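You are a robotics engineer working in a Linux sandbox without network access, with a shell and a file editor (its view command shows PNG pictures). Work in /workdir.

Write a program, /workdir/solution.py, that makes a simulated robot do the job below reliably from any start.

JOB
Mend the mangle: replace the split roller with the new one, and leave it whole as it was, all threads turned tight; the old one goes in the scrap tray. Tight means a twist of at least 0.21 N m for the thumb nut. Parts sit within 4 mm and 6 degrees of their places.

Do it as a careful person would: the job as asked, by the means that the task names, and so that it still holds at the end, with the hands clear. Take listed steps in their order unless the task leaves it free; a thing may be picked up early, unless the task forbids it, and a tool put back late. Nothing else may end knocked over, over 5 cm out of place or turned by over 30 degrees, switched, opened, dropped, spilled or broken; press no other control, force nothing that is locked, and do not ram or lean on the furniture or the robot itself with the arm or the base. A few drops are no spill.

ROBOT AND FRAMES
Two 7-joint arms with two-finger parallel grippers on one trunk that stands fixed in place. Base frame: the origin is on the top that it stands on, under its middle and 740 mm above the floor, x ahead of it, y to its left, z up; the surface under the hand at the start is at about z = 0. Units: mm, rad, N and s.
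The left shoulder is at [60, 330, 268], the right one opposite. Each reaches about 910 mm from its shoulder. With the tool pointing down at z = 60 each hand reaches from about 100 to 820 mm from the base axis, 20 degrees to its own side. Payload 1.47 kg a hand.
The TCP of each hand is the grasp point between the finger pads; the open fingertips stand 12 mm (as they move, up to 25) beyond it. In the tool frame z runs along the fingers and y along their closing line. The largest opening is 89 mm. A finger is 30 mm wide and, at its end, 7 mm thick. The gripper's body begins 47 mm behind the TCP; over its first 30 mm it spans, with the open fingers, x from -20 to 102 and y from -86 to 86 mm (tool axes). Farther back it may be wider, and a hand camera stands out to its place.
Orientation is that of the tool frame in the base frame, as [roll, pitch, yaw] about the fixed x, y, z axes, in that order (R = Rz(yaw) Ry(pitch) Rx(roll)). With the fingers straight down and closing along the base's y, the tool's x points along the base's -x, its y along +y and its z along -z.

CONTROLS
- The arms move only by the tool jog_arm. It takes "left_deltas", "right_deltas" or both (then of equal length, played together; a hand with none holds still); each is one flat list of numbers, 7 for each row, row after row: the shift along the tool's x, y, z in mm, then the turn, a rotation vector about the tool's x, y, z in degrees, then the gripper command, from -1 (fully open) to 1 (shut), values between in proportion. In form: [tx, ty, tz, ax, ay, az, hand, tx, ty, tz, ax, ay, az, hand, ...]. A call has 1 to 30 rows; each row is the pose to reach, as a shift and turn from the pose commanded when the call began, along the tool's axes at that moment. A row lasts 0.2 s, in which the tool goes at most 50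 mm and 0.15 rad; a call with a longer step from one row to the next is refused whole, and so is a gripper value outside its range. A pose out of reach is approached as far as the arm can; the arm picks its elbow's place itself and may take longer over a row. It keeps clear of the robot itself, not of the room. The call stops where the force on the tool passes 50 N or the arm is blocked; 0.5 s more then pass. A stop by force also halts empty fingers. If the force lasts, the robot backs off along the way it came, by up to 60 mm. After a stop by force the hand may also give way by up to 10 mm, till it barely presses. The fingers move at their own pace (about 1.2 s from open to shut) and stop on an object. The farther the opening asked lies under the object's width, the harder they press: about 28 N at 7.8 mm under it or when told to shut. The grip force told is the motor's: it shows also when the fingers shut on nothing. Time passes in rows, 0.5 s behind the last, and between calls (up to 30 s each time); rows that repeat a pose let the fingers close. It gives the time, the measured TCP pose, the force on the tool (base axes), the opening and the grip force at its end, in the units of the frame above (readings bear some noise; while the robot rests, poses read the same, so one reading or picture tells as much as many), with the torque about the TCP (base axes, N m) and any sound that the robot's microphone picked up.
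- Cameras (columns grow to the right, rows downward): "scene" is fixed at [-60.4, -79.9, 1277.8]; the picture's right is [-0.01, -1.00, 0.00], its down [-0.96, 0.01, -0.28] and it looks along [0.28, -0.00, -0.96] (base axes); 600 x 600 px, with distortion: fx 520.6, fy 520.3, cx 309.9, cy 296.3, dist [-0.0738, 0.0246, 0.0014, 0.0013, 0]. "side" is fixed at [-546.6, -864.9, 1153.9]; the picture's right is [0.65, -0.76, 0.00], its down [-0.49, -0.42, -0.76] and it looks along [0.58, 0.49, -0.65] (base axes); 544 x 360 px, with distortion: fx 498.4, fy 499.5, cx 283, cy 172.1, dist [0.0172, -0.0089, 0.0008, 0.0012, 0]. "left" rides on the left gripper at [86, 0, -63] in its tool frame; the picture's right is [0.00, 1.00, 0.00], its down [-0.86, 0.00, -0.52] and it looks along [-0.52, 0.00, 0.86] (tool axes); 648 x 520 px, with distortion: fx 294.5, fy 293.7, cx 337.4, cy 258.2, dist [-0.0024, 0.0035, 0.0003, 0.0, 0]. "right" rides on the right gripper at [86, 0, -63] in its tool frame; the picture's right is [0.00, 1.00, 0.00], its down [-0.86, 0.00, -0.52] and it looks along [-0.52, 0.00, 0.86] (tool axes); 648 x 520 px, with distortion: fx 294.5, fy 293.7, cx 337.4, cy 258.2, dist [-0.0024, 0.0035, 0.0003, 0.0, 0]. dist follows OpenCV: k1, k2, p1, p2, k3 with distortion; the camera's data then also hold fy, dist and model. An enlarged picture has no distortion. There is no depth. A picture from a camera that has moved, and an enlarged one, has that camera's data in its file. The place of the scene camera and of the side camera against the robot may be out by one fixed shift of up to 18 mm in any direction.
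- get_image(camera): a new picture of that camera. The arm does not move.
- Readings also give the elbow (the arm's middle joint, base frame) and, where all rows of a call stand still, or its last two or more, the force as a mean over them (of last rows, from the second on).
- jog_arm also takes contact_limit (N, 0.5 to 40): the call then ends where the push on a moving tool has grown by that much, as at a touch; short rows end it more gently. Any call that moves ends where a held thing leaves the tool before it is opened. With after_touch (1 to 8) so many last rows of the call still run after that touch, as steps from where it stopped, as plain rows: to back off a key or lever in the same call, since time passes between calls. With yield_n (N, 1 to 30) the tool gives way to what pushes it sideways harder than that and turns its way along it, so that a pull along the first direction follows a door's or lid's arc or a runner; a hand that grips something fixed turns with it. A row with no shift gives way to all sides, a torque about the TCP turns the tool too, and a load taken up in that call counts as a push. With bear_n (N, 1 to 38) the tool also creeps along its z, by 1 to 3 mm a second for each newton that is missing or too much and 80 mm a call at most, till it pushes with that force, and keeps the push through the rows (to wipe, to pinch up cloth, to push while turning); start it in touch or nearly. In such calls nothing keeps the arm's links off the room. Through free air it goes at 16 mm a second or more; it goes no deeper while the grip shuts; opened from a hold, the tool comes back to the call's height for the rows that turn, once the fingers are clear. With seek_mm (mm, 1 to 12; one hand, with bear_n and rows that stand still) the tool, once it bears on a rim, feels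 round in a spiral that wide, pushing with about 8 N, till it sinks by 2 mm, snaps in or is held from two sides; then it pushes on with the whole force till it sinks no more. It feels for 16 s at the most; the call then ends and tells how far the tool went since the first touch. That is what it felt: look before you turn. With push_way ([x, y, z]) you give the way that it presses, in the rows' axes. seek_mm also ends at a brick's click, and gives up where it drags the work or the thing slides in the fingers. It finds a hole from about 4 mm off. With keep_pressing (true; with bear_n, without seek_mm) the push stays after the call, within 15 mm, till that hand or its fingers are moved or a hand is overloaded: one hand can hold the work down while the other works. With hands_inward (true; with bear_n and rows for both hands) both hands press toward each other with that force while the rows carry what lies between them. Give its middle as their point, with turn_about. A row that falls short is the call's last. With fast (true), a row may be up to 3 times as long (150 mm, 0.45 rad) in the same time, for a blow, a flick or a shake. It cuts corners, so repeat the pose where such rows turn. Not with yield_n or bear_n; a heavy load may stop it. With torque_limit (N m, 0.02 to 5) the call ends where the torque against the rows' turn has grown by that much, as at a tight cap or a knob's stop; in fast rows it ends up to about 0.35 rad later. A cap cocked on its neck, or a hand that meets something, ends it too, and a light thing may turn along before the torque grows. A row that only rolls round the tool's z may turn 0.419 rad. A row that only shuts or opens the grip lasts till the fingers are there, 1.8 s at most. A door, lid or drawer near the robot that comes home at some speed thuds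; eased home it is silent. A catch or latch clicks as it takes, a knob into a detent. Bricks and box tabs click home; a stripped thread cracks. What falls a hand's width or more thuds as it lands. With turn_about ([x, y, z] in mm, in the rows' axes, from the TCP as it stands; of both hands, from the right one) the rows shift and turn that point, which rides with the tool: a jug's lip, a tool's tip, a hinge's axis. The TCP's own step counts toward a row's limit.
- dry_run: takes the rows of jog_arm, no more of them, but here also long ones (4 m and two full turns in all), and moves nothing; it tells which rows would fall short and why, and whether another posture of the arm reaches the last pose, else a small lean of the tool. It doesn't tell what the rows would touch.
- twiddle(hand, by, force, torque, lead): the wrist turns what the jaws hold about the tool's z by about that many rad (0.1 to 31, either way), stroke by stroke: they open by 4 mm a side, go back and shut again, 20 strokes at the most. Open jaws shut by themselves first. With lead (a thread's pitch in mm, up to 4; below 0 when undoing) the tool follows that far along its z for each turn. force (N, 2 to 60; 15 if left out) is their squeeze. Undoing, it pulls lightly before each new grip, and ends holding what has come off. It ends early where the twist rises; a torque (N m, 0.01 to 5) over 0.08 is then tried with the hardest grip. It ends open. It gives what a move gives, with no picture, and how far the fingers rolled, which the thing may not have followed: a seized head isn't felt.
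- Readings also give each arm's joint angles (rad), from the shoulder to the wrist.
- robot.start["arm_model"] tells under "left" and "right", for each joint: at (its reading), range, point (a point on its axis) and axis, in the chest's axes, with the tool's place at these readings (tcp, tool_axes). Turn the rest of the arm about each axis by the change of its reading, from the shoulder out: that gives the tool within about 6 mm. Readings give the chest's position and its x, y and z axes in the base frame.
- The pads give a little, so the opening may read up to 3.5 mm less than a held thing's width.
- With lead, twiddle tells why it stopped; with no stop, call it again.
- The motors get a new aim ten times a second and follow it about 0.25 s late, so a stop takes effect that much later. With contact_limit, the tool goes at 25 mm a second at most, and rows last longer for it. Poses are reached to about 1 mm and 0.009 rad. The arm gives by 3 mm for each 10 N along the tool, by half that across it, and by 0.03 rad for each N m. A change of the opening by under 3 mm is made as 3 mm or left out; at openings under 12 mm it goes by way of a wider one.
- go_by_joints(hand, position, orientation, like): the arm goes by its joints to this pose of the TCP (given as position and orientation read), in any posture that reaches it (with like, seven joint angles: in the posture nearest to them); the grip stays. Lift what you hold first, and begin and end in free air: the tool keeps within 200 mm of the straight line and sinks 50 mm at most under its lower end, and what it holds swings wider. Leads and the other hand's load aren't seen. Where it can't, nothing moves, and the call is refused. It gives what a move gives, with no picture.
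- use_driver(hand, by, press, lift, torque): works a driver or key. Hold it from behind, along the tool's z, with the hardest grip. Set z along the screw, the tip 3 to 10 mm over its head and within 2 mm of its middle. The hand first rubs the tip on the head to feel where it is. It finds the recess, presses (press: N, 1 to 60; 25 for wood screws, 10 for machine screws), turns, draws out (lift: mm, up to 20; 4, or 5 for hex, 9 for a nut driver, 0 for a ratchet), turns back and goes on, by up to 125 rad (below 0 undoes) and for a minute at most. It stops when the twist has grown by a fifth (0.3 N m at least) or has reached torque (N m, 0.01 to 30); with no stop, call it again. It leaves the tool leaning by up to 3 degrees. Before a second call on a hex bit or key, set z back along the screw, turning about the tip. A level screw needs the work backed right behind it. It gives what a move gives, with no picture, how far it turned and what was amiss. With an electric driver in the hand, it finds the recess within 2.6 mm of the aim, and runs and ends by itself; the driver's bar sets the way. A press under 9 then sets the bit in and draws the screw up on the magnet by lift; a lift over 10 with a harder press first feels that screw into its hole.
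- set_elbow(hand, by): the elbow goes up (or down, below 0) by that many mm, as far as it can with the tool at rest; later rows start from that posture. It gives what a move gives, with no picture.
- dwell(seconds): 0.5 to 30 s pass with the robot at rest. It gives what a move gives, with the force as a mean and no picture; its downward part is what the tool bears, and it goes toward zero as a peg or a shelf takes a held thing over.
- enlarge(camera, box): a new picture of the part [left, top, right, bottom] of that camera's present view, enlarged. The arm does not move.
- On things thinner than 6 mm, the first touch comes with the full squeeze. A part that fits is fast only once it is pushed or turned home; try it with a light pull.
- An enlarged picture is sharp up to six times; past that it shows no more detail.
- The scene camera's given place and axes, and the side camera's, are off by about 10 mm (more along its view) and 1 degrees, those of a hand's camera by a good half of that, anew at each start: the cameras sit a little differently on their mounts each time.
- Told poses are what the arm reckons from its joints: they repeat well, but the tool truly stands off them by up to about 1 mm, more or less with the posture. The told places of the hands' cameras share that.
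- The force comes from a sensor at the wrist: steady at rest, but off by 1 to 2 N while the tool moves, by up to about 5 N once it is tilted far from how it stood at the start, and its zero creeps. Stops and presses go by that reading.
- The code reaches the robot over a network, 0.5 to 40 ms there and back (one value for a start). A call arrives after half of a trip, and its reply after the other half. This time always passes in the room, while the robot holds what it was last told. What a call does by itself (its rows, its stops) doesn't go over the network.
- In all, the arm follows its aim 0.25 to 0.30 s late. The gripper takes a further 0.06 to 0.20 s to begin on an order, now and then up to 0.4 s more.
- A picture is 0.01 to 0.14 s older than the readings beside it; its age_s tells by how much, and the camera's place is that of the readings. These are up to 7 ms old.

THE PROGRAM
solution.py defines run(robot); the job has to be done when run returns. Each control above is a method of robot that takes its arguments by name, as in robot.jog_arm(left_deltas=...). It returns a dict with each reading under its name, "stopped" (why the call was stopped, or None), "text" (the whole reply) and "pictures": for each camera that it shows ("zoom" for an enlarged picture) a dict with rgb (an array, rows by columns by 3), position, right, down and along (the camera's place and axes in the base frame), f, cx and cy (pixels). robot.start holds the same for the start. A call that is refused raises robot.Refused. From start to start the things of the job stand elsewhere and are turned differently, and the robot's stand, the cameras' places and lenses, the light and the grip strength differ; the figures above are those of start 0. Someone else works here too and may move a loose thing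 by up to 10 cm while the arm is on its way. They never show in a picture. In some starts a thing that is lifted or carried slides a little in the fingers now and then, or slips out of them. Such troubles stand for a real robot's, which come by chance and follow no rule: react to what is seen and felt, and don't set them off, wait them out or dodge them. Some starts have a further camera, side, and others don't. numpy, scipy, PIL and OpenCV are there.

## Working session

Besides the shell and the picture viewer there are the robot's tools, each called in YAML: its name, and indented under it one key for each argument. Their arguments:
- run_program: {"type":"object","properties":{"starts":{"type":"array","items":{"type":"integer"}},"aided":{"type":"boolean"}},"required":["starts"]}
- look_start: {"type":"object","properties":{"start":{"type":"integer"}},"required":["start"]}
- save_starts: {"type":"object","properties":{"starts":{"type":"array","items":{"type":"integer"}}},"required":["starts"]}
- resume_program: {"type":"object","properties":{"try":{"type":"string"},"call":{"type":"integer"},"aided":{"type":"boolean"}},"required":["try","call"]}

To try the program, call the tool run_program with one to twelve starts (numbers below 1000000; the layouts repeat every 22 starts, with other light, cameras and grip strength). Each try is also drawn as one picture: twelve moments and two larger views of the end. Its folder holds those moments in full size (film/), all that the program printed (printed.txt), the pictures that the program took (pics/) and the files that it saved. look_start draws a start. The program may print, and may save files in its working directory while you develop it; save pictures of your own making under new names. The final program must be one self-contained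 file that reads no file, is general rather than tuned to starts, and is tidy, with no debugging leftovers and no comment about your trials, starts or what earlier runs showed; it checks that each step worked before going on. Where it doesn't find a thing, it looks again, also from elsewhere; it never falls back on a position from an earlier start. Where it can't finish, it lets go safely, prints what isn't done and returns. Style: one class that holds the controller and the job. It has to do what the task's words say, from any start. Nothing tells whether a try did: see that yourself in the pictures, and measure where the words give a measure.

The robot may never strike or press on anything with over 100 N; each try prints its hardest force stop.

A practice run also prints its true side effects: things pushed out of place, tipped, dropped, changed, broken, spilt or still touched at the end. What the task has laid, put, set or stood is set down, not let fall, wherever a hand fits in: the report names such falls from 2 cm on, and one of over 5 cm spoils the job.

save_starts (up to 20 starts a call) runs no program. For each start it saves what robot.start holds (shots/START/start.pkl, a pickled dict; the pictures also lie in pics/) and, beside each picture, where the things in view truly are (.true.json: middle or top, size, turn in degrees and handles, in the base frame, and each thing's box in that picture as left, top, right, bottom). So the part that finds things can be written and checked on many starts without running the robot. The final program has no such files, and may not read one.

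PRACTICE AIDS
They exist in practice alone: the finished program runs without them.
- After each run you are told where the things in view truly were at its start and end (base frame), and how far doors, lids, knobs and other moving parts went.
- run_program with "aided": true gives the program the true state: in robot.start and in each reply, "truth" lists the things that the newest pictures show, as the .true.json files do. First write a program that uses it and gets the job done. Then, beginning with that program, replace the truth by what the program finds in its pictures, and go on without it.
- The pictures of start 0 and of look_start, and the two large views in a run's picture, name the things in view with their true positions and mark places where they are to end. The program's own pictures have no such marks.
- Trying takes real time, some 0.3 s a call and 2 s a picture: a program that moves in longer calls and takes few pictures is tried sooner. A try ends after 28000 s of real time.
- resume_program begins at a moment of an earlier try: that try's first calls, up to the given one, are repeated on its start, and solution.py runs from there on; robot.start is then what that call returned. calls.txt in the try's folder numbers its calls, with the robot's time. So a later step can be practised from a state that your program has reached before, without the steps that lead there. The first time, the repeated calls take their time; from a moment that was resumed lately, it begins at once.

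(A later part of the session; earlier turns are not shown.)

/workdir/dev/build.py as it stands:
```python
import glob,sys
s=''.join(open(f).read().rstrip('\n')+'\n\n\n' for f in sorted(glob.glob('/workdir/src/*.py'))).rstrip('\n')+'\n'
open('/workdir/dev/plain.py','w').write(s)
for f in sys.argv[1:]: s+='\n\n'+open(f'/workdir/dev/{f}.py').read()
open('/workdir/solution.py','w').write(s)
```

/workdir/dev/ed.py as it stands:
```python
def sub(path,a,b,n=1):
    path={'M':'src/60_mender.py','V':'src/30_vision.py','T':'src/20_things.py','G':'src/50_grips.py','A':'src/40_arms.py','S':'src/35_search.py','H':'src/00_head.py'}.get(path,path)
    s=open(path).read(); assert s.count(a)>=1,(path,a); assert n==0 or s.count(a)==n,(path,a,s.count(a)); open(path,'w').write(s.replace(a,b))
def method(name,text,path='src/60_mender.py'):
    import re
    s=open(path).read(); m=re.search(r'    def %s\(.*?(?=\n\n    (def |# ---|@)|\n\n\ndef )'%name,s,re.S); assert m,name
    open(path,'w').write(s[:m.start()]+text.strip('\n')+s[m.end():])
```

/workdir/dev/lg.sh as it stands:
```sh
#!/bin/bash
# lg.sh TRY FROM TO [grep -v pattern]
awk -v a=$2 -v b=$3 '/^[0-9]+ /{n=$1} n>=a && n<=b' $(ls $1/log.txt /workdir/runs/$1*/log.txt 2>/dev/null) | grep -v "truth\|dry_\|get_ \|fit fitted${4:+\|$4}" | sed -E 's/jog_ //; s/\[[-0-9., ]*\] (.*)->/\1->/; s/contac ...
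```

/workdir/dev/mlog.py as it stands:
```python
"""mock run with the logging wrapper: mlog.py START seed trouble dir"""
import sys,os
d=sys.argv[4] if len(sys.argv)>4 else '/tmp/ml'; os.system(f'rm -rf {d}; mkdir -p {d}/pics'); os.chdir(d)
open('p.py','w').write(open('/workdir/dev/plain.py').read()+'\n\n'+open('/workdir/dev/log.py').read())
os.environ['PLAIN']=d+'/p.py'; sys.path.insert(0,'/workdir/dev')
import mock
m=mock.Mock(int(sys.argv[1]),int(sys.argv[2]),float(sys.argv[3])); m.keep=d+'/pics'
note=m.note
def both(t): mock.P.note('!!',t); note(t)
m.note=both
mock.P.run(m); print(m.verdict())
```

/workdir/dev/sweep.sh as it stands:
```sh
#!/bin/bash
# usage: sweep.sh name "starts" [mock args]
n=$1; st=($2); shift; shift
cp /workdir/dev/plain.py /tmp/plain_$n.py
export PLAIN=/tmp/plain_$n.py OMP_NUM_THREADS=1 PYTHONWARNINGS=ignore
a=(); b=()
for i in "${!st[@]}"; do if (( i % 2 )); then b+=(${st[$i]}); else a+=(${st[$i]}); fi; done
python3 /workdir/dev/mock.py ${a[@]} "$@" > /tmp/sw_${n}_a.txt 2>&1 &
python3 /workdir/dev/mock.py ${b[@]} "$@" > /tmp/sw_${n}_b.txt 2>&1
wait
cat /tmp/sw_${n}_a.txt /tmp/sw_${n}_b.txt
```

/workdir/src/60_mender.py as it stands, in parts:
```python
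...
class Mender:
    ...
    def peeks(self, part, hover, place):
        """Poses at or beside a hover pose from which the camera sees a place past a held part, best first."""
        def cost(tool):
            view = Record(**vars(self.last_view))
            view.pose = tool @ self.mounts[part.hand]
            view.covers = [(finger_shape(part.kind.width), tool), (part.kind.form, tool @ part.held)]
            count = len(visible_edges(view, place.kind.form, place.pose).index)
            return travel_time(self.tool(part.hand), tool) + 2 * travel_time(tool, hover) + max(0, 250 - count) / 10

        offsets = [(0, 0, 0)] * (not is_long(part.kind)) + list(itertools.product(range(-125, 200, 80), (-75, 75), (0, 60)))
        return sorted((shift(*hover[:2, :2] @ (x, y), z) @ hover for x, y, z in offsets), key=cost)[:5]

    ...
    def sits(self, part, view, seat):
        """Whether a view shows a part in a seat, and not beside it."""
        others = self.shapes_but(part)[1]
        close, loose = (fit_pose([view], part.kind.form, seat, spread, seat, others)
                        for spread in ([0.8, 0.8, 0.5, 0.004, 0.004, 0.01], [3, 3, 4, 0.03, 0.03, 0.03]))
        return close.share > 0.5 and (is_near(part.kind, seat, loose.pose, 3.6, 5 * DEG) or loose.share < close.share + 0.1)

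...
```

```bash
cd /workdir; dev/lg.sh /tmp/ml5 149 160 "go_round" | cut -c1-150; dev/lg.sh /tmp/ml2 155 167 "go_round" | cut -c1-150; python3 - <<'E'
import cv2,numpy as np,glob
f=lambda d,n: cv2.imread(glob.glob(f'{d}/pics/{n:03d}_*')[0])
cv2.imwrite('/workdir/pics/m.png',np.hstack([f('/tmp/ml5',153),f('/tmp/ml2',166)]))
E
```

```text
149 t310 L rise>move 4r -> [215.2,-448.3,103.7] (0.0 23.9 82.8) F[0.0,-0.1,-5.8] T[0,0,0.0] w44 
 fit measure_load ROLLER [153] (116.3 -117.6 275.9 | 0.1 0.3 100.7) moved [-0.46 -0.03 0.36] [0. 0.31 0.05] share 0.98 n 100
 fit measure_load ROLLER [153] (116.1 -116.8 275.9 | 0.1 0.3 100.7) moved [ 0.43 -0.02 0.38] [-0.01 0.33 0.05] share 0.98 n 100
 fit measure_mangle FRAME [153] (168.2 9.7 -0.2 | 0.0 -0.0 100.9) moved [ 0.07 -0.13 -0.22] [ 0.02 0. -0.03] share 1.00 n 43
 find mangle True 160 [153] (169.3 10.0 0.0 | 0.0 0.0 100.4) was (168.1 9.6 -0.0 | 0.0 -0.0 101.0) shares [1.0]
 fit measure_mangle FRAME [153] (169.5 10.2 -0.2 | 0.0 -0.0 100.3) moved [ 0.17 -0.23 -0.15] [ 0.01 -0.01 -0.15] share 1.00 n 43
 mangle (169.3 10.0 0.0 | 0.0 0.0 100.4) seen None mount [0.25 3.18 4.83] [ 0.1 0.36 -0.76]
154 t325 cpu0.7 L step_aside>go 27r -> [252.5,578.9,448.2] (0.1 -0.1 99.9) F[-0.2,-0.4,-6.0] T[0,0,0.0] w44 
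155 t329 R look_at>go 17r -> [169.5,-145.4,339.9] (-0.3 0.0 -90.0) F[-0.3,-0.1,-0.1] T[0,0,-0.0] w88.8 
 find mangle True 260 [156] (168.1 10.2 0.0 | 0.0 0.0 100.9) was (169.3 10.0 0.0 | 0.0 0.0 100.4) shares [0.98,0.35,0.2]
157 t334 cpu0.9 R step_aside>go 17r -> [250.7,-580.0,450.6] (-0.1 -0.3 -100.0) F[-0.2,-0.5,-0.7] T[0,0,0.0] w88.8 
158 t337 L carry>go 15r -> [223.0,116.9,291.2] (0.3 23.7 100.7) F[-0.0,0.0,-5.9] T[0,0,0.0] w44 
 fit measure_load ROLLER [159] (220.9 127.8 276.9 | 0.3 0.1 100.6) moved [0.06 0.02 0.03] [ 0. 0.03 -0.01] share 1.00 n 100
 fit measure_load ROLLER [159] (220.7 128.9 276.9 | 0.3 0.1 100.6) moved [1.21 0.02 0.04] [ 0. 0.04 -0.01] share 1.00 n 100
 fit measure_mangle FRAME [159] (167.5 9.5 -0.1 | -0.0 0.0 100.8) moved [-0.56 0.71 -0.11] [-0.01 0.03 -0.16] share 0.95 n 44
 find mangle True 160 [159] (168.1 9.7 0.0 | 0.0 0.0 101.1) was (168.1 10.2 0.0 | 0.0 0.0 100.9) shares [0.95]
 fit measure_mangle FRAME [159] (168.2 9.9 -0.0 | 0.0 0.0 101.1) moved [ 0.16 -0.19 -0.04] [0. 0.02 0.05] share 0.95 n 41
 mangle (168.1 9.7 0.0 | 0.0 0.0 101.1) seen None mount [0.25 3.18 4.83] [ 0.1 0.36 -0.76]
160 t342 cpu0.7 L step_aside>go 15r -> [251.0,579.9,449.8] (0.5 0.2 100.0) F[0.3,0.0,-5.7] T[0,0,0.0] w44 
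155 t318 L take>grip 1r -> [281.3,-244.3,41.6] (7.9 0.2 107.9) F[0.2,0.0,-5.8] T[0,0,-0.0] w44 
156 t319 L rise>move 3r -> [280.9,-243.8,101.6] (8.1 0.2 107.8) F[-0.3,0.1,-6.3] T[0,0,0.0] w44 
 fit measure_load ROLLER [160] (168.0 191.6 276.2 | 0.1 -0.2 97.3) moved [-0.32 0.04 0.38] [-0. -0.11 0.11] share 0.86 n 94
 fit measure_load ROLLER [160] (168.1 191.1 276.2 | 0.1 -0.3 97.3) moved [-0.84 0.03 0.41] [ 0. -0.2 0.08] share 0.85 n 92
 fit measure_mangle FRAME [160] (237.7 245.5 -0.3 | -0.0 -0.0 97.0) moved [-0.32 -0.37 -0.32] [-0. -0.03 -0.02] share 0.84 n 306
 mangle (237.3 245.8 -0.0 | -0.0 0.0 97.0) seen (237.6 245.5 -0.3 | -0.0 -0.0 97.0) mount [5.61 3.7 2.33] [ 0.15 -0.29 0.31]
161 t328 L feel_in>move 2r -> [239.4,227.9,287.0] (-0.0 -0.1 97.1) F[0.1,0.5,-6.4] T[0,0,0.0] w44 
162 t329 L feel_in>move 5r -> [240.0,227.6,222.2] (0.0 0.2 97.0) F[-0.1,0.0,-6.2] T[0,0,0.0] w44 
163 t336 L feel_in>lower 30r {'cl': 4} -> [239.1,228.0,140.2] (0.4 0.2 96.7) F[-0.6,-0.0,0.7] T[0,0,-0.01] w44 contact
164 t337 L let_go>grip 1r -> [239.7,228.4,138.5] (0.1 0.3 97.0) F[-0.2,0.2,0.2] T[0,0,0.0] w56.0 
165 t338 L let_go>move 3r -> [239.2,227.4,218.1] (0.0 0.3 96.8) F[-0.1,0.1,-0.4] T[0,0,0.0] w56.0 
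 fit measure_mangle FRAME [166] (237.3 245.7 0.0 | 0.0 -0.1 97.0) moved [-0.12 -0.01 0.03] [ 0.03 -0.05 -0.04] share 1.00 n 402
 mangle (237.3 245.8 -0.0 | -0.0 0.0 97.0) seen (237.3 245.7 0.0 | 0.0 -0.1 97.0) mount [5.61 3.69 2.33] [ 0.15 -0.28 0.3 ]
 fit sits ROLLER [166] (235.9 245.6 128.9 | 0.0 -0.1 97.5) moved [0.22 1.45 0.25] [ 0.01 -0.04 0.48] share 0.57 n 131
 fit sits ROLLER [166] (236.3 247.9 133.3 | 0.2 -1.7 97.0) moved [2.48 0.79 4.65] [ 0.19 -1.7 0.05] share 0.86 n 128
##### Trying again: the new roller doesn't sit in its place.
167 t339 L back_off>grip 1r -> [239.1,227.8,218.6] (0.2 0.0 96.9) F[-0.2,-0.2,0.1] T[0,0,0.0] w56.0 
```

View /workdir/pics/m.png

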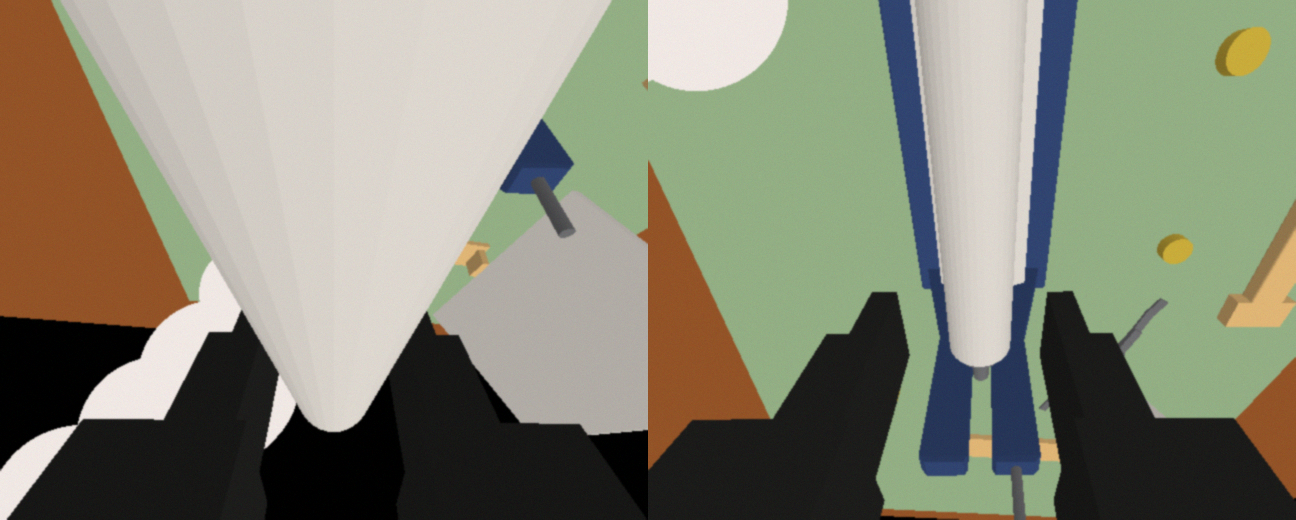

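```bash
cd /workdir; python3 - <<'E'
import sys; sys.path.insert(0,'dev')
from ed import *
sub('M','''list(itertools.product(range(-125, 200, 80), (-75, 75), (0, 60)))''','''list(itertools.product((-85, 35, 155), (-170, -75, 75, 170), (0, 60)))''')
sub('M','[0.8, 0.8, 0.5, 0.004, 0.004, 0.01]','[1.5, 1.5, 0.5, 0.004, 0.004, 0.015]')
E
python3 dev/build.py log; (python3 dev/mlog.py 1 1 0 /tmp/ml2 > /tmp/m2.txt 2>&1 &  python3 dev/mlog.py 5 1 0 /tmp/ml5 > /tmp/m5.txt 2>&1; wait); cat /tmp/m2.txt /tmp/m5.txt | grep -v Done; dev/lg.sh /tmp/ml5 149 156 "go_round" | cut -c1-150
```

```text
[295] cpu 28 t 573.2831576653311
[]
   !! call 57 t 158 left fell short
[296] cpu 28 t 584.2418125843323
[]
149 t309 L rise>move 4r -> [214.5,-448.5,103.6] (-0.1 24.1 83.0) F[-0.1,-0.2,-5.8] T[0,0,-0.01] w44 
 fit measure_load ROLLER [153] (330.0 73.3 275.7 | -0.2 0.1 100.7) moved [ 0.77 -0.02 -0.63] [-0. -0.11 -0.04] share 0.98 n 100
 fit measure_load ROLLER [153] (330.0 73.6 275.7 | -0.2 0.1 100.7) moved [ 1.03 -0.02 -0.63] [ 0.01 -0.12 -0.04] share 0.98 n 100
 fit measure_mangle FRAME [153] (168.2 9.4 -0.4 | -0.0 -0.1 100.8) moved [-0.21 -0.07 -0.42] [-0.05 -0.06 -0.14] share 0.99 n 210
 mangle (168.1 9.6 -0.0 | 0.0 -0.0 101.0) seen (168.1 9.3 -0.4 | -0.0 -0.1 100.8) mount [0.22 3.18 4.85] [ 0.1 0.36 -0.78]
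154 t319 L feel_in>move 4r -> [171.2,-2.5,290.6] (-0.1 23.9 100.8) F[-0.1,0.1,-6.2] T[0,0,0.01] w44 
155 t321 L feel_in>move 5r -> [169.7,-3.2,225.6] (-0.1 24.3 100.8) F[0.4,0.3,-5.9] T[0,0,-0.0] w44 
156 t327 L feel_in>lower 30r {'cl': 4} -> [171.0,-2.6,144.1] (-0.4 24.0 100.5) F[0.2,-0.2,-0.9] T[0,0,0.01] w44 contact
```

```bash
cd /workdir; nohup dev/sweep.sh D "0 1 2 3 4 5 6 7 8 9 10 11 12 13 14 15 16 17 18 19 20 21" -s 2 > /tmp/swD.txt 2>&1 &
```

```text
(no output)
```

run_program:
  starts: [6,7,2]
  aided: true

```text
start 6: the program ran to its end; ended at 805 s after 415 calls; force stops 0; side effects: none; picture: runs/017_start6/film.png
truly, at the start (base frame, mm): mangle frame middle [396.0, -76.0, 117.0], turned 20.0 degrees; crank roller middle [425.0, -66.0, 64.0], turned 20.0 degrees; new roller middle [850.0, -21.0, 30.0], turned 160.0 degrees; bearing block middle [282.0, -117.0, 160.0], turned -160.0 degrees; bearing block middle [509.0, -35.0, 160.0], turned 20.0 degrees; leaf spring middle [396.0, -76.0, 190.0], turned 20.0 degrees; top bar middle [396.0, -76.0, 210.0], turned 20.0 degrees; thumb nut middle [290.0, -136.0, 227.0], turned 20.0 degrees; thumb nut middle [501.0, -16.0, 227.0], turned 20.0 degrees; split roller middle [396.0, -76.0, 129.0], turned 20.0 degrees; scrap top [143.0, 51.0, 4.0], turned 5.0 degrees
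truly, at the end (base frame, mm): mangle frame middle [396.0, -76.0, 117.0], turned 20.0 degrees; crank roller middle [425.0, -66.0, 64.0], turned 20.0 degrees; new roller middle [396.0, -76.0, 129.0], turned 20.0 degrees; bearing block middle [282.0, -117.0, 160.0], turned -160.0 degrees; bearing block middle [509.0, -35.0, 160.0], turned 19.0 degrees; leaf spring middle [389.0, 264.0, 8.0], turned 5.0 degrees; top bar middle [403.0, 128.0, 8.0], turned 21.0 degrees; thumb nut middle [425.0, -276.0, 9.0], turned 67.0 degrees; thumb nut middle [570.0, -228.0, 9.0], turned 68.0 degrees; split roller middle [145.0, 57.0, 26.0], turned 96.0 degrees; scrap top [143.0, 51.0, 4.0], turned 5.0 degrees; scrap tray middle [143.0, 51.0, 15.0], turned 5.0 degrees
e: scrap the split roller.
[182] Trying again: the new roller has slipped out of the fingers.
[214] Done: put in the new roller.
[230] Done: put back the second bearing block.
[328] Trying again: the first bearing block won't go into its seat.
[352] Done: put back the first bearing block.
[361] Trying again: the leaf spring has slipped out of the fingers.
[396] Trying again: no hand gets to the leaf spring.
[405] Trying again: the left arm fell short of its way.
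[410] Trying again: the left arm fell short of its way.
[415] Trying again: the left arm fell short of its way.
[415] Traceback (most recent call last):
  File "solution.py", line 1589, in bring
    direct = part.hand is None and self.take(part, place)
                                   ~~~~~~~~~^^^^^^^^^^^^^
  File "solution.py", line 1351, in take
    taking, tool = self.approach(part, place)
                   ~~~~~~~~~~~~~^^^^^^^^^^^^^
  File "solution.py", line 1341, in approach
    planned, seen = part.pose, self.measure(part, self.look(hand))
                               ~~~~~~~~~~~~^^^^^^^^^^^^^^^^^^^^^^^
  File "solution.py", line 1207, in measure
    self.seek(self.frame if thing.seated else thing, [])
    ~~~~~~~~~^^^^^^^^^^^^^^^^^^^^^^^^^^^^^^^^^^^^^^^^^^^
  File "solution.py", line 1157, in seek
    view = self.look_at(thing.pose[:3, 3] * (1, 1, 0), HANDS, views, 340)
  File "solution.py", line 1069, in look_at
    if np.isfinite(cost) and self.go(hand, pose):
                             ~~~~~~~^^^^^^^^^^^^
  File "solution.py", line 994, in go
    self.drive(hand, [*paths[costs.argmin()], goal])
    ~~~~~~~~~~^^^^^^^^^^^^^^^^^^^^^^^^^^^^^^^^^^^^^^
  File "solution.py", line 884, in drive
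    raise RuntimeError(f"the {hand} arm fell short of its way")
RuntimeError: the left arm fell short of its way

During handling of the above exception, another exception occurred:

Traceback (most recent call last):
  File "solution.py", line 1726, in run
    body(NOW.mender)
    ~~~~^^^^^^^^^^^^
  File "solution.py", line 1722, in body
    def body(m): m.mend()
                 ~~~~~~^^
  File "solution.py", line 1608, in mend
    self.bring(*steps[0][:2])
    ~~~~~~~~~~^^^^^^^^^^^^^^^
  File "solution.py", line 1597, in bring
    print(f"Trying again: {snag}.")
    ~~~~~^^^^^^^^^^^^^^^^^^^^^^^^^^
  File "solution.py", line 1646, in print
    if NOW.tries > 7: raise KeyError("too many tries")
                      ^^^^^^^^^^^^^^^^^^^^^^^^^^^^^^^^
KeyError: 'too many tries'

[415] cpu 50 t 805.0

start 7: the program ran to its end; ended at 33 s after 13 calls; force stops 0; side effects: none; picture: runs/017_start7/film.png
truly, at the start (base frame, mm): mangle frame middle [169.0, -98.0, 117.0], turned -74.0 degrees; crank roller middle [177.0, -128.0, 64.0], turned -74.0 degrees; new roller middle [226.0, -475.0, 30.0], turned -69.0 degrees; bearing block middle [137.0, 18.0, 160.0], turned 106.0 degrees; bearing block middle [201.0, -214.0, 160.0], turned -74.0 degrees; leaf spring middle [169.0, -98.0, 190.0], turned -74.0 degrees; top bar middle [169.0, -98.0, 210.0], turned -74.0 degrees; thumb nut middle [117.0, 12.0, 227.0], turned -74.0 degrees; thumb nut middle [222.0, -208.0, 227.0], turned -74.0 degrees; split roller middle [169.0, -98.0, 129.0], turned -74.0 degrees; scrap top [340.0, 275.0, 4.0], turned -73.0 degrees; mangle leaflet middle [564.0, -550.0, 133.0], turned -90.0 degrees; roller rest middle [300.0, -500.0, 19.0], turned -90.0 degrees
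truly, at the end (base frame, mm): mangle frame middle [169.0, -98.0, 117.0], turned -74.0 degrees; crank roller middle [177.0, -128.0, 64.0], turned -74.0 degrees; new roller middle [226.0, -475.0, 30.0], turned -69.0 degrees; bearing block middle [137.0, 18.0, 160.0], turned 106.0 degrees; bearing block middle [201.0, -214.0, 160.0], turned -74.0 degrees; leaf spring middle [169.0, -98.0, 190.0], turned -74.0 degrees; top bar middle [169.0, -98.0, 210.0], turned -74.0 degrees; thumb nut middle [117.0, 12.0, 227.0], turned -74.0 degrees; thumb nut middle [222.0, -208.0, 227.0], turned -74.0 degrees; split roller middle [169.0, -98.0, 129.0], turned -74.0 degrees; scrap top [340.0, 275.0, 4.0], turned -73.0 degrees
[12] Stopped: the left arm fell short of its way. Not done: take off the first thumb nut, take off the second thumb nut, take off the top bar, take off the leaf spring, take off the first bearing block, take off the second bearing block, scrap the split roller, put in the new roller, put back the second bearing block, put back the first bearing block, put back the leaf spring, put back the top bar, put back the second thumb nut, put back the first thumb nut.
[13] cpu 2 t 32.7

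start 2: the program ran to its end; ended at 591 s after 299 calls; force stops 1, the hardest at 76 N; side effects: mg scrap was pushed out of place; mg upper is still touched; mg split was dropped, not set down; picture: runs/017_start2/film.png
truly, at the start (base frame, mm): mangle frame middle [227.0, 246.0, 117.0], turned -100.0 degrees; crank roller middle [221.0, 215.0, 64.0], turned -100.0 degrees; new roller middle [350.0, -250.0, 34.0], turned 0.0 degrees; bearing block middle [247.0, 364.0, 160.0], turned 80.0 degrees; bearing block middle [206.0, 127.0, 160.0], turned -100.0 degrees; leaf spring middle [227.0, 246.0, 190.0], turned -100.0 degrees; top bar middle [227.0, 246.0, 210.0], turned -100.0 degrees; thumb nut middle [227.0, 368.0, 227.0], turned -100.0 degrees; thumb nut middle [226.0, 124.0, 227.0], turned -100.0 degrees; split roller middle [227.0, 246.0, 129.0], turned -100.0 degrees; scrap top [365.0, 474.0, 4.0], turned -91.0 degrees; scrap tray middle [365.0, 474.0, 15.0], turned -91.0 degrees
truly, at the end (base frame, mm): mangle frame middle [272.0, 329.0, 117.0], turned -77.0 degrees; crank roller middle [280.0, 298.0, 64.0], turned -77.0 degrees; new roller middle [182.0, 578.0, 106.0], turned -160.0 degrees; bearing block middle [426.0, 204.0, 26.0], turned 80.0 degrees; bearing block middle [160.0, -62.0, 26.0], turned -130.0 degrees; leaf spring middle [256.0, -108.0, 11.0], turned -160.0 degrees; top bar middle [545.0, 197.0, 8.0], turned -100.0 degrees; thumb nut middle [448.0, 320.0, 9.0], turned 3.0 degrees; thumb nut middle [400.0, 61.0, 9.0], turned 5.0 degrees; split roller middle [451.0, 357.0, 22.0], turned -178.0 degrees; scrap top [373.0, 526.0, 4.0], turned -102.0 degrees; scrap tray middle [373.0, 526.0, 15.0],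 turned -102.0 degrees
[52] Done: take off the first thumb nut.
[76] Done: take off the second thumb nut.
[90] Done: take off the top bar.
[104] Done: take off the leaf spring.
[118] Done: take off the first bearing block.
[134] Done: take off the second bearing block.
[145] Trying again: the left arm was stopped: stopped in row 10 (left hand): the force on the tool passed its limit at 76 N (the readings are from after the stop); the commanded pose is now the measured one.
[148] Trying again: the split roller has slipped out of the fingers.
[180] Trying again: the split roller isn't to be seen.
[212] Trying again: the split roller isn't to be seen.
[251] Trying again: the split roller isn't between the fingers.
[292] Trying again: the scrap tray isn't to be seen.
[297] Trying again: the left arm fell short of its way.
[299] Trying again: the left arm fell short of its way.
[299] Traceback (most recent call last):
  File "solution.py", line 1588, in bring
    self.back_off(part)
    ~~~~~~~~~~~~~^^^^^^
  File "solution.py", line 1579, in back_off
    self.drive(hand, lifts)
    ~~~~~~~~~~^^^^^^^^^^^^^
  File "solution.py", line 884, in drive
    raise RuntimeError(f"the {hand} arm fell short of its way")
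RuntimeError: the left arm fell short of its way

During handling of the above exception, another exception occurred:

Traceback (most recent call last):
  File "solution.py", line 1726, in run
    body(NOW.mender)
    ~~~~^^^^^^^^^^^^
  File "solution.py", line 1722, in body
    def body(m): m.mend()
                 ~~~~~~^^
  File "solution.py", line 1608, in mend
    self.bring(*steps[0][:2])
    ~~~~~~~~~~^^^^^^^^^^^^^^^
  File "solution.py", line 1597, in bring
    print(f"Trying again: {snag}.")
    ~~~~~^^^^^^^^^^^^^^^^^^^^^^^^^^
  File "solution.py", line 1646, in print
    if NOW.tries > 7: raise KeyError("too many tries")
                      ^^^^^^^^^^^^^^^^^^^^^^^^^^^^^^^^
KeyError: 'too many tries'

[299] cpu 33 t 590.8
```

```bash
cat /tmp/swD.txt | cut -c1-140
```

```text
    215 Trying again: the top bar isn't between the fingers.
    224 Trying again: the top bar isn't between the fingers.
    233 Trying again: the top bar isn't between the fingers.
    242 Trying again: the top bar isn't between the fingers.
    251 Trying again: the top bar isn't between the fingers.
    260 Trying again: the top bar isn't between the fingers.
    269 Trying again: the top bar isn't between the fingers.
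    278 Trying again: the top bar isn't between the fingers.
    287 Trying again: the top bar isn't between the fingers.
    287 Stopped: the top bar couldn't be brought to its place. Not done: put back the top bar, put back the second thumb nut, put back the f
== start 0: bad ['first thumb nut', 'second thumb nut', 'top bar'] notes 0 sim 457 cpu 16 calls 289 pics 59 real 26
   !! call 136 t 274 force stop
    136 Trying again: the left arm was stopped: force.
    138 Trying again: the left arm fell short of its way.
== start 2: bad [] notes 1 sim 591 cpu 17 calls 318 pics 56 real 31
== start 4: bad [] notes 0 sim 559 cpu 17 calls 288 pics 53 real 32
   !! call 246 t 468 right link 6 hits top bar by 1.5
== start 6: bad [] notes 1 sim 554 cpu 18 calls 291 pics 53 real 34
== start 8: bad [] notes 0 sim 589 cpu 17 calls 298 pics 53 real 34
   !! call 150 t 320 right link 6 hits new by 2.1
   !! call 150 t 320 right link 6 hits new by 1.6
   !! call 150 t 320 right link 6 hits new by 1.9
== start 10: bad [] notes 3 sim 575 cpu 20 calls 293 pics 53 real 36
   !! call 142 t 302 old hits frame by 6.9
   !! call 142 t 302 old hits frame by 7.7
== start 12: bad [] notes 2 sim 596 cpu 18 calls 299 pics 53 real 35
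== start 14: bad [] notes 0 sim 598 cpu 18 calls 301 pics 53 real 38
   !! call 148 t 307 left link 6 hits new by 2.5
   !! call 148 t 307 left link 6 hits new by 2.6
   !! call 148 t 308 left link 6 hits new by 2.7
== start 16: bad [] notes 3 sim 577 cpu 19 calls 296 pics 53 real 35
== start 18: bad [] notes 0 sim 577 cpu 17 calls 302 pics 53 real 33
== start 20: bad [] notes 0 sim 580 cpu 17 calls 297 pics 53 real 31
== start 1: bad [] notes 0 sim 554 cpu 18 calls 292 pics 53 real 31
== start 3: bad [] notes 0 sim 552 cpu 16 calls 286 pics 53 real 30
== start 5: bad [] notes 0 sim 563 cpu 19 calls 287 pics 53 real 35
== start 7: bad [] notes 0 sim 574 cpu 16 calls 295 pics 53 real 33
== start 9: bad [] notes 0 sim 602 cpu 17 calls 302 pics 53 real 37
== start 11: bad [] notes 0 sim 564 cpu 17 calls 297 pics 53 real 33
== start 13: bad [] notes 0 sim 574 cpu 17 calls 290 pics 53 real 34
== start 15: bad [] notes 0 sim 597 cpu 17 calls 296 pics 53 real 37
== start 17: bad [] notes 0 sim 564 cpu 18 calls 293 pics 53 real 33
== start 19: bad [] notes 0 sim 609 cpu 19 calls 308 pics 56 real 34
== start 21: bad [] notes 0 sim 561 cpu 17 calls 292 pics 53 real 31
```

```bash
cd /workdir; W=260 dev/lg.sh 017_start7 0 14; echo; W=200 dev/lg.sh 017_start2 134 150; grep "Trying\|Done" runs/017_start6/printed.txt | head -12
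```

```text
1 t3 R step_aside>go 11r -> [249.8,-580.1,449.7] (-0.1 0.2 -99.9) F[0.0,0.0,0.4] T[0.01,0.01,0.01] w88.8 
2 t10 L step_aside>go 30r -> [334.1,522.9,450.0] (-0.3 0.1 54.4) F[0.3,-0.3,0.0] T[0.05,0.05,0.0] w88.8 
3 t12 L step_aside>go 7r -> [249.9,580.5,450.2] (-0.2 0.0 100.1) F[0.1,-0.3,0.0] T[0.05,0.02,0.0] w88.8 
 find mangle False None [0,4,5] was None shares []
6 t16 cpu0.8 L look_at>go 13r -> [314.5,181.5,430.3] (-0.1 -0.2 119.9) F[0.1,-0.1,0.0] T[0.01,0.02,0.0] w88.8 
 find mangle True None [4,5,7] (163.5 -104.2 0.0 | 0.0 0.0 105.3) was None shares [0.81]
8 t19 cpu1.0 L look_at>go 10r -> [204.5,-31.7,369.3] (0.0 0.1 59.9) F[0.1,0.0,0.0] T[0.01,0.03,0.0] w88.8 
 fit measure_mangle FRAME [9] (161.5 -97.4 -5.2 | 0.3 0.3 105.4) moved [ 7.08 0.15 -5.17] [0.28 0.3 0.02] share 0.86 n 892
 mangle (163.0 -95.3 -0.1 | 0.0 0.0 105.3) seen (162.9 -95.5 -0.2 | 0.0 0.1 105.4) mount [-0.87 3.62 -4.79] [0.21 0.08 0.07]
10 t23 L look_at>go 17r -> [205.1,-167.6,369.5] (0.0 0.0 -60.3) F[0.2,-0.3,0.0] T[0.05,0.04,0.0] w88.8 
 fit measure_mangle FRAME [11] (173.0 -94.0 -0.0 | 0.2 0.1 105.1) moved [ -1.4 -10.01 0.02] [ 0.22 0.05 -0.2 ] share 0.86 n 889
 mangle (168.7 -97.5 -0.1 | 0.0 -0.0 105.4) seen (168.4 -97.6 0.0 | 0.1 0.0 105.3) mount [ 4.97 2.7 -5.33] [ 0.19 0.12 -0.16]
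12 t26 L look_at>go 17r -> [131.9,-130.9,400.1] (0.0 -0.1 -128.9) F[-0.1,-0.2,0.2] T[0.03,-0.01,0.0] w88.8 
##### Stopped: the left arm fell short of its way. Not done: take off the first thumb nut,take off the second thumb nut,take off the top bar,take off the leaf spring,take off the first bearing block,take off the second bearing block,scrap the split roller,put 
13 t33 L step_aside>go 30r -> [251.4,579.8,452.2] (-0.2 0.0 100.0) F[0.3,0.0,0.1] T[0.0,0.05,0.0] w88.8 
##### cpu 2 t 32.7

134 t296 L let_go>move 3r -> [161.2,-60.5,134.8] (-0.0 0.1 -40.1) F[0.3,-0.3,-0.4] T[0.04,0.04,0.01] w40.8 
##### Done: take off the second bearing block.
135 t300 L approach>go 15r -> [226.4,244.8,221.5] (-0.2 -0.1 -99.6) F[0.0,-0.6,-0.3] T[0.08,-0.02,0.01] w55.6 
 fit measure_mangle FRAME [136] (226.5 245.5 0.0 | 0.1 0.1 80.1) moved [-0.24 0.15 0.08] [ 0.05 0.14 -0.01] share 0.93 n 612
 mangle (226.6 245.8 -0.0 | 0.0 -0.0 80.1) seen (226.5 245.5 0.0 | 0.1 0.1 80.1) mount [-2.65 -3.8 1.04] [-0.24 0.04 -0.21]
138 t301 L take>move 2r -> [226.1,245.6,189.1] (-0.3 0.0 -100.0) F[-0.2,-0.4,-0.2] T[0.06,-0.03,0.02] w55.6 
139 t303 L take>move 10r {'cl': 5} -> [226.5,246.0,140.9] (-0.3 0.0 -100.0) F[-0.1,-0.3,-0.1] T[0.05,-0.02,0.0] w55.6 
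140 t305 L take>grip 1r -> [226.6,246.0,140.8] (-0.2 0.0 -100.0) F[0.07,-0.29,-0.1] T[0.04,-0.02,0.01] w43.7 
141 t309 L rise>move 17r {'cl': 14.0} -> [226.3,246.1,225.5] (-0.2 0.0 -100.0) F[0.1,-0.1,-5.8] T[0.05,-0.01,0.0] w43.7 
142 t310 L rise>move 3r -> [226.3,245.5,288.1] (-0.2 0.0 -100.1) F[0.0,-0.4,-5.9] T[0.04,0.0,0.0] w43.7 
143 t314 cpu0.6 L carry>go 13r -> [325.0,310.1,167.6] (-0.1 -0.1 179.0) F[-0.3,-0.4,-5.7] T[0.04,-0.05,0.01] w43.7 
 fit measure_load ROLLER [144] (325.7 310.1 155.1 | 0.1 0.3 -1.0) moved [ 0.71 0.04 -0.46] [-0.01 0.15 0.03] share 0.81 n 108
 fit measure_load ROLLER [144] (325.7 310.2 155.1 | 0.1 0.3 -1.0) moved [ 0.7 0.05 -0.54] [-0. 0.22 0.04] share 0.81 n 108
 find scrap tray True 150 [144] (360.6 471.3 -0.0 | -0.0 -0.0 179.0) was (363.5 478.9 -0.0 | -0.0 -0.0 178.8) shares [0.76]
145 t317 L set_down>move 10r -> [359.0,464.5,127.9] (0.0 -5.5 -177.1) F[-2.9,-7.3,-0.3] T[0.33,0.17,0.4] w62.4 STOP 10 (left hand): the force on the tool passed its limit at 76 N (the readings are fro
##### Trying again: the left arm was stopped: stopped in row 10 (left hand): the force on the tool passed its limit at 76 N (the readings are from after the stop); the commanded pose is now the measur
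147 t318 L bring>back_off 3r -> [356.2,459.3,204.7] (1.4 -3.2 -175.3) F[-1.4,-17.2,-6.7] T[-0.65,-0.04,1.29] w58.5 
148 t320 L go>go_round 6r -> [356.6,461.7,333.6] (0.0 -3.1 -177.0) F[-0.1,-0.4,-0.5] T[0.05,-0.01,0.0] w6.5 STOP 4 (left hand): the held thing left the tool; the commanded pose is now the measured one
##### Trying again: the split roller has slipped out of the fingers.
149 t321 L go>go_round 1r -> [356.6,461.6,370.4] (0.1 -3.0 -176.9) F[0.1,-0.2,-0.6] T[0.01,0.02,0.0] w56.4 
150 t325 L go_b go>go_round -> [416.9,465.1,370.2] (0.1 0.0 2.9) F[-0.2,-0.4,-0.3] T[0.06,-0.04,0.01] w56.4 
[45] Done: take off the first thumb nut.
[69] Done: take off the second thumb nut.
[83] Done: take off the top bar.
[100] Done: take off the leaf spring.
[109] Trying again: the first bearing block has slipped out of the fingers.
[128] Done: take off the first bearing block.
[142] Done: take off the second bearing block.
[157] Done: scrap the split roller.
[182] Trying again: the new roller has slipped out of the fingers.
[214] Done: put in the new roller.
[230] Done: put back the second bearing block.
[328] Trying again: the first bearing block won't go into its seat.
```

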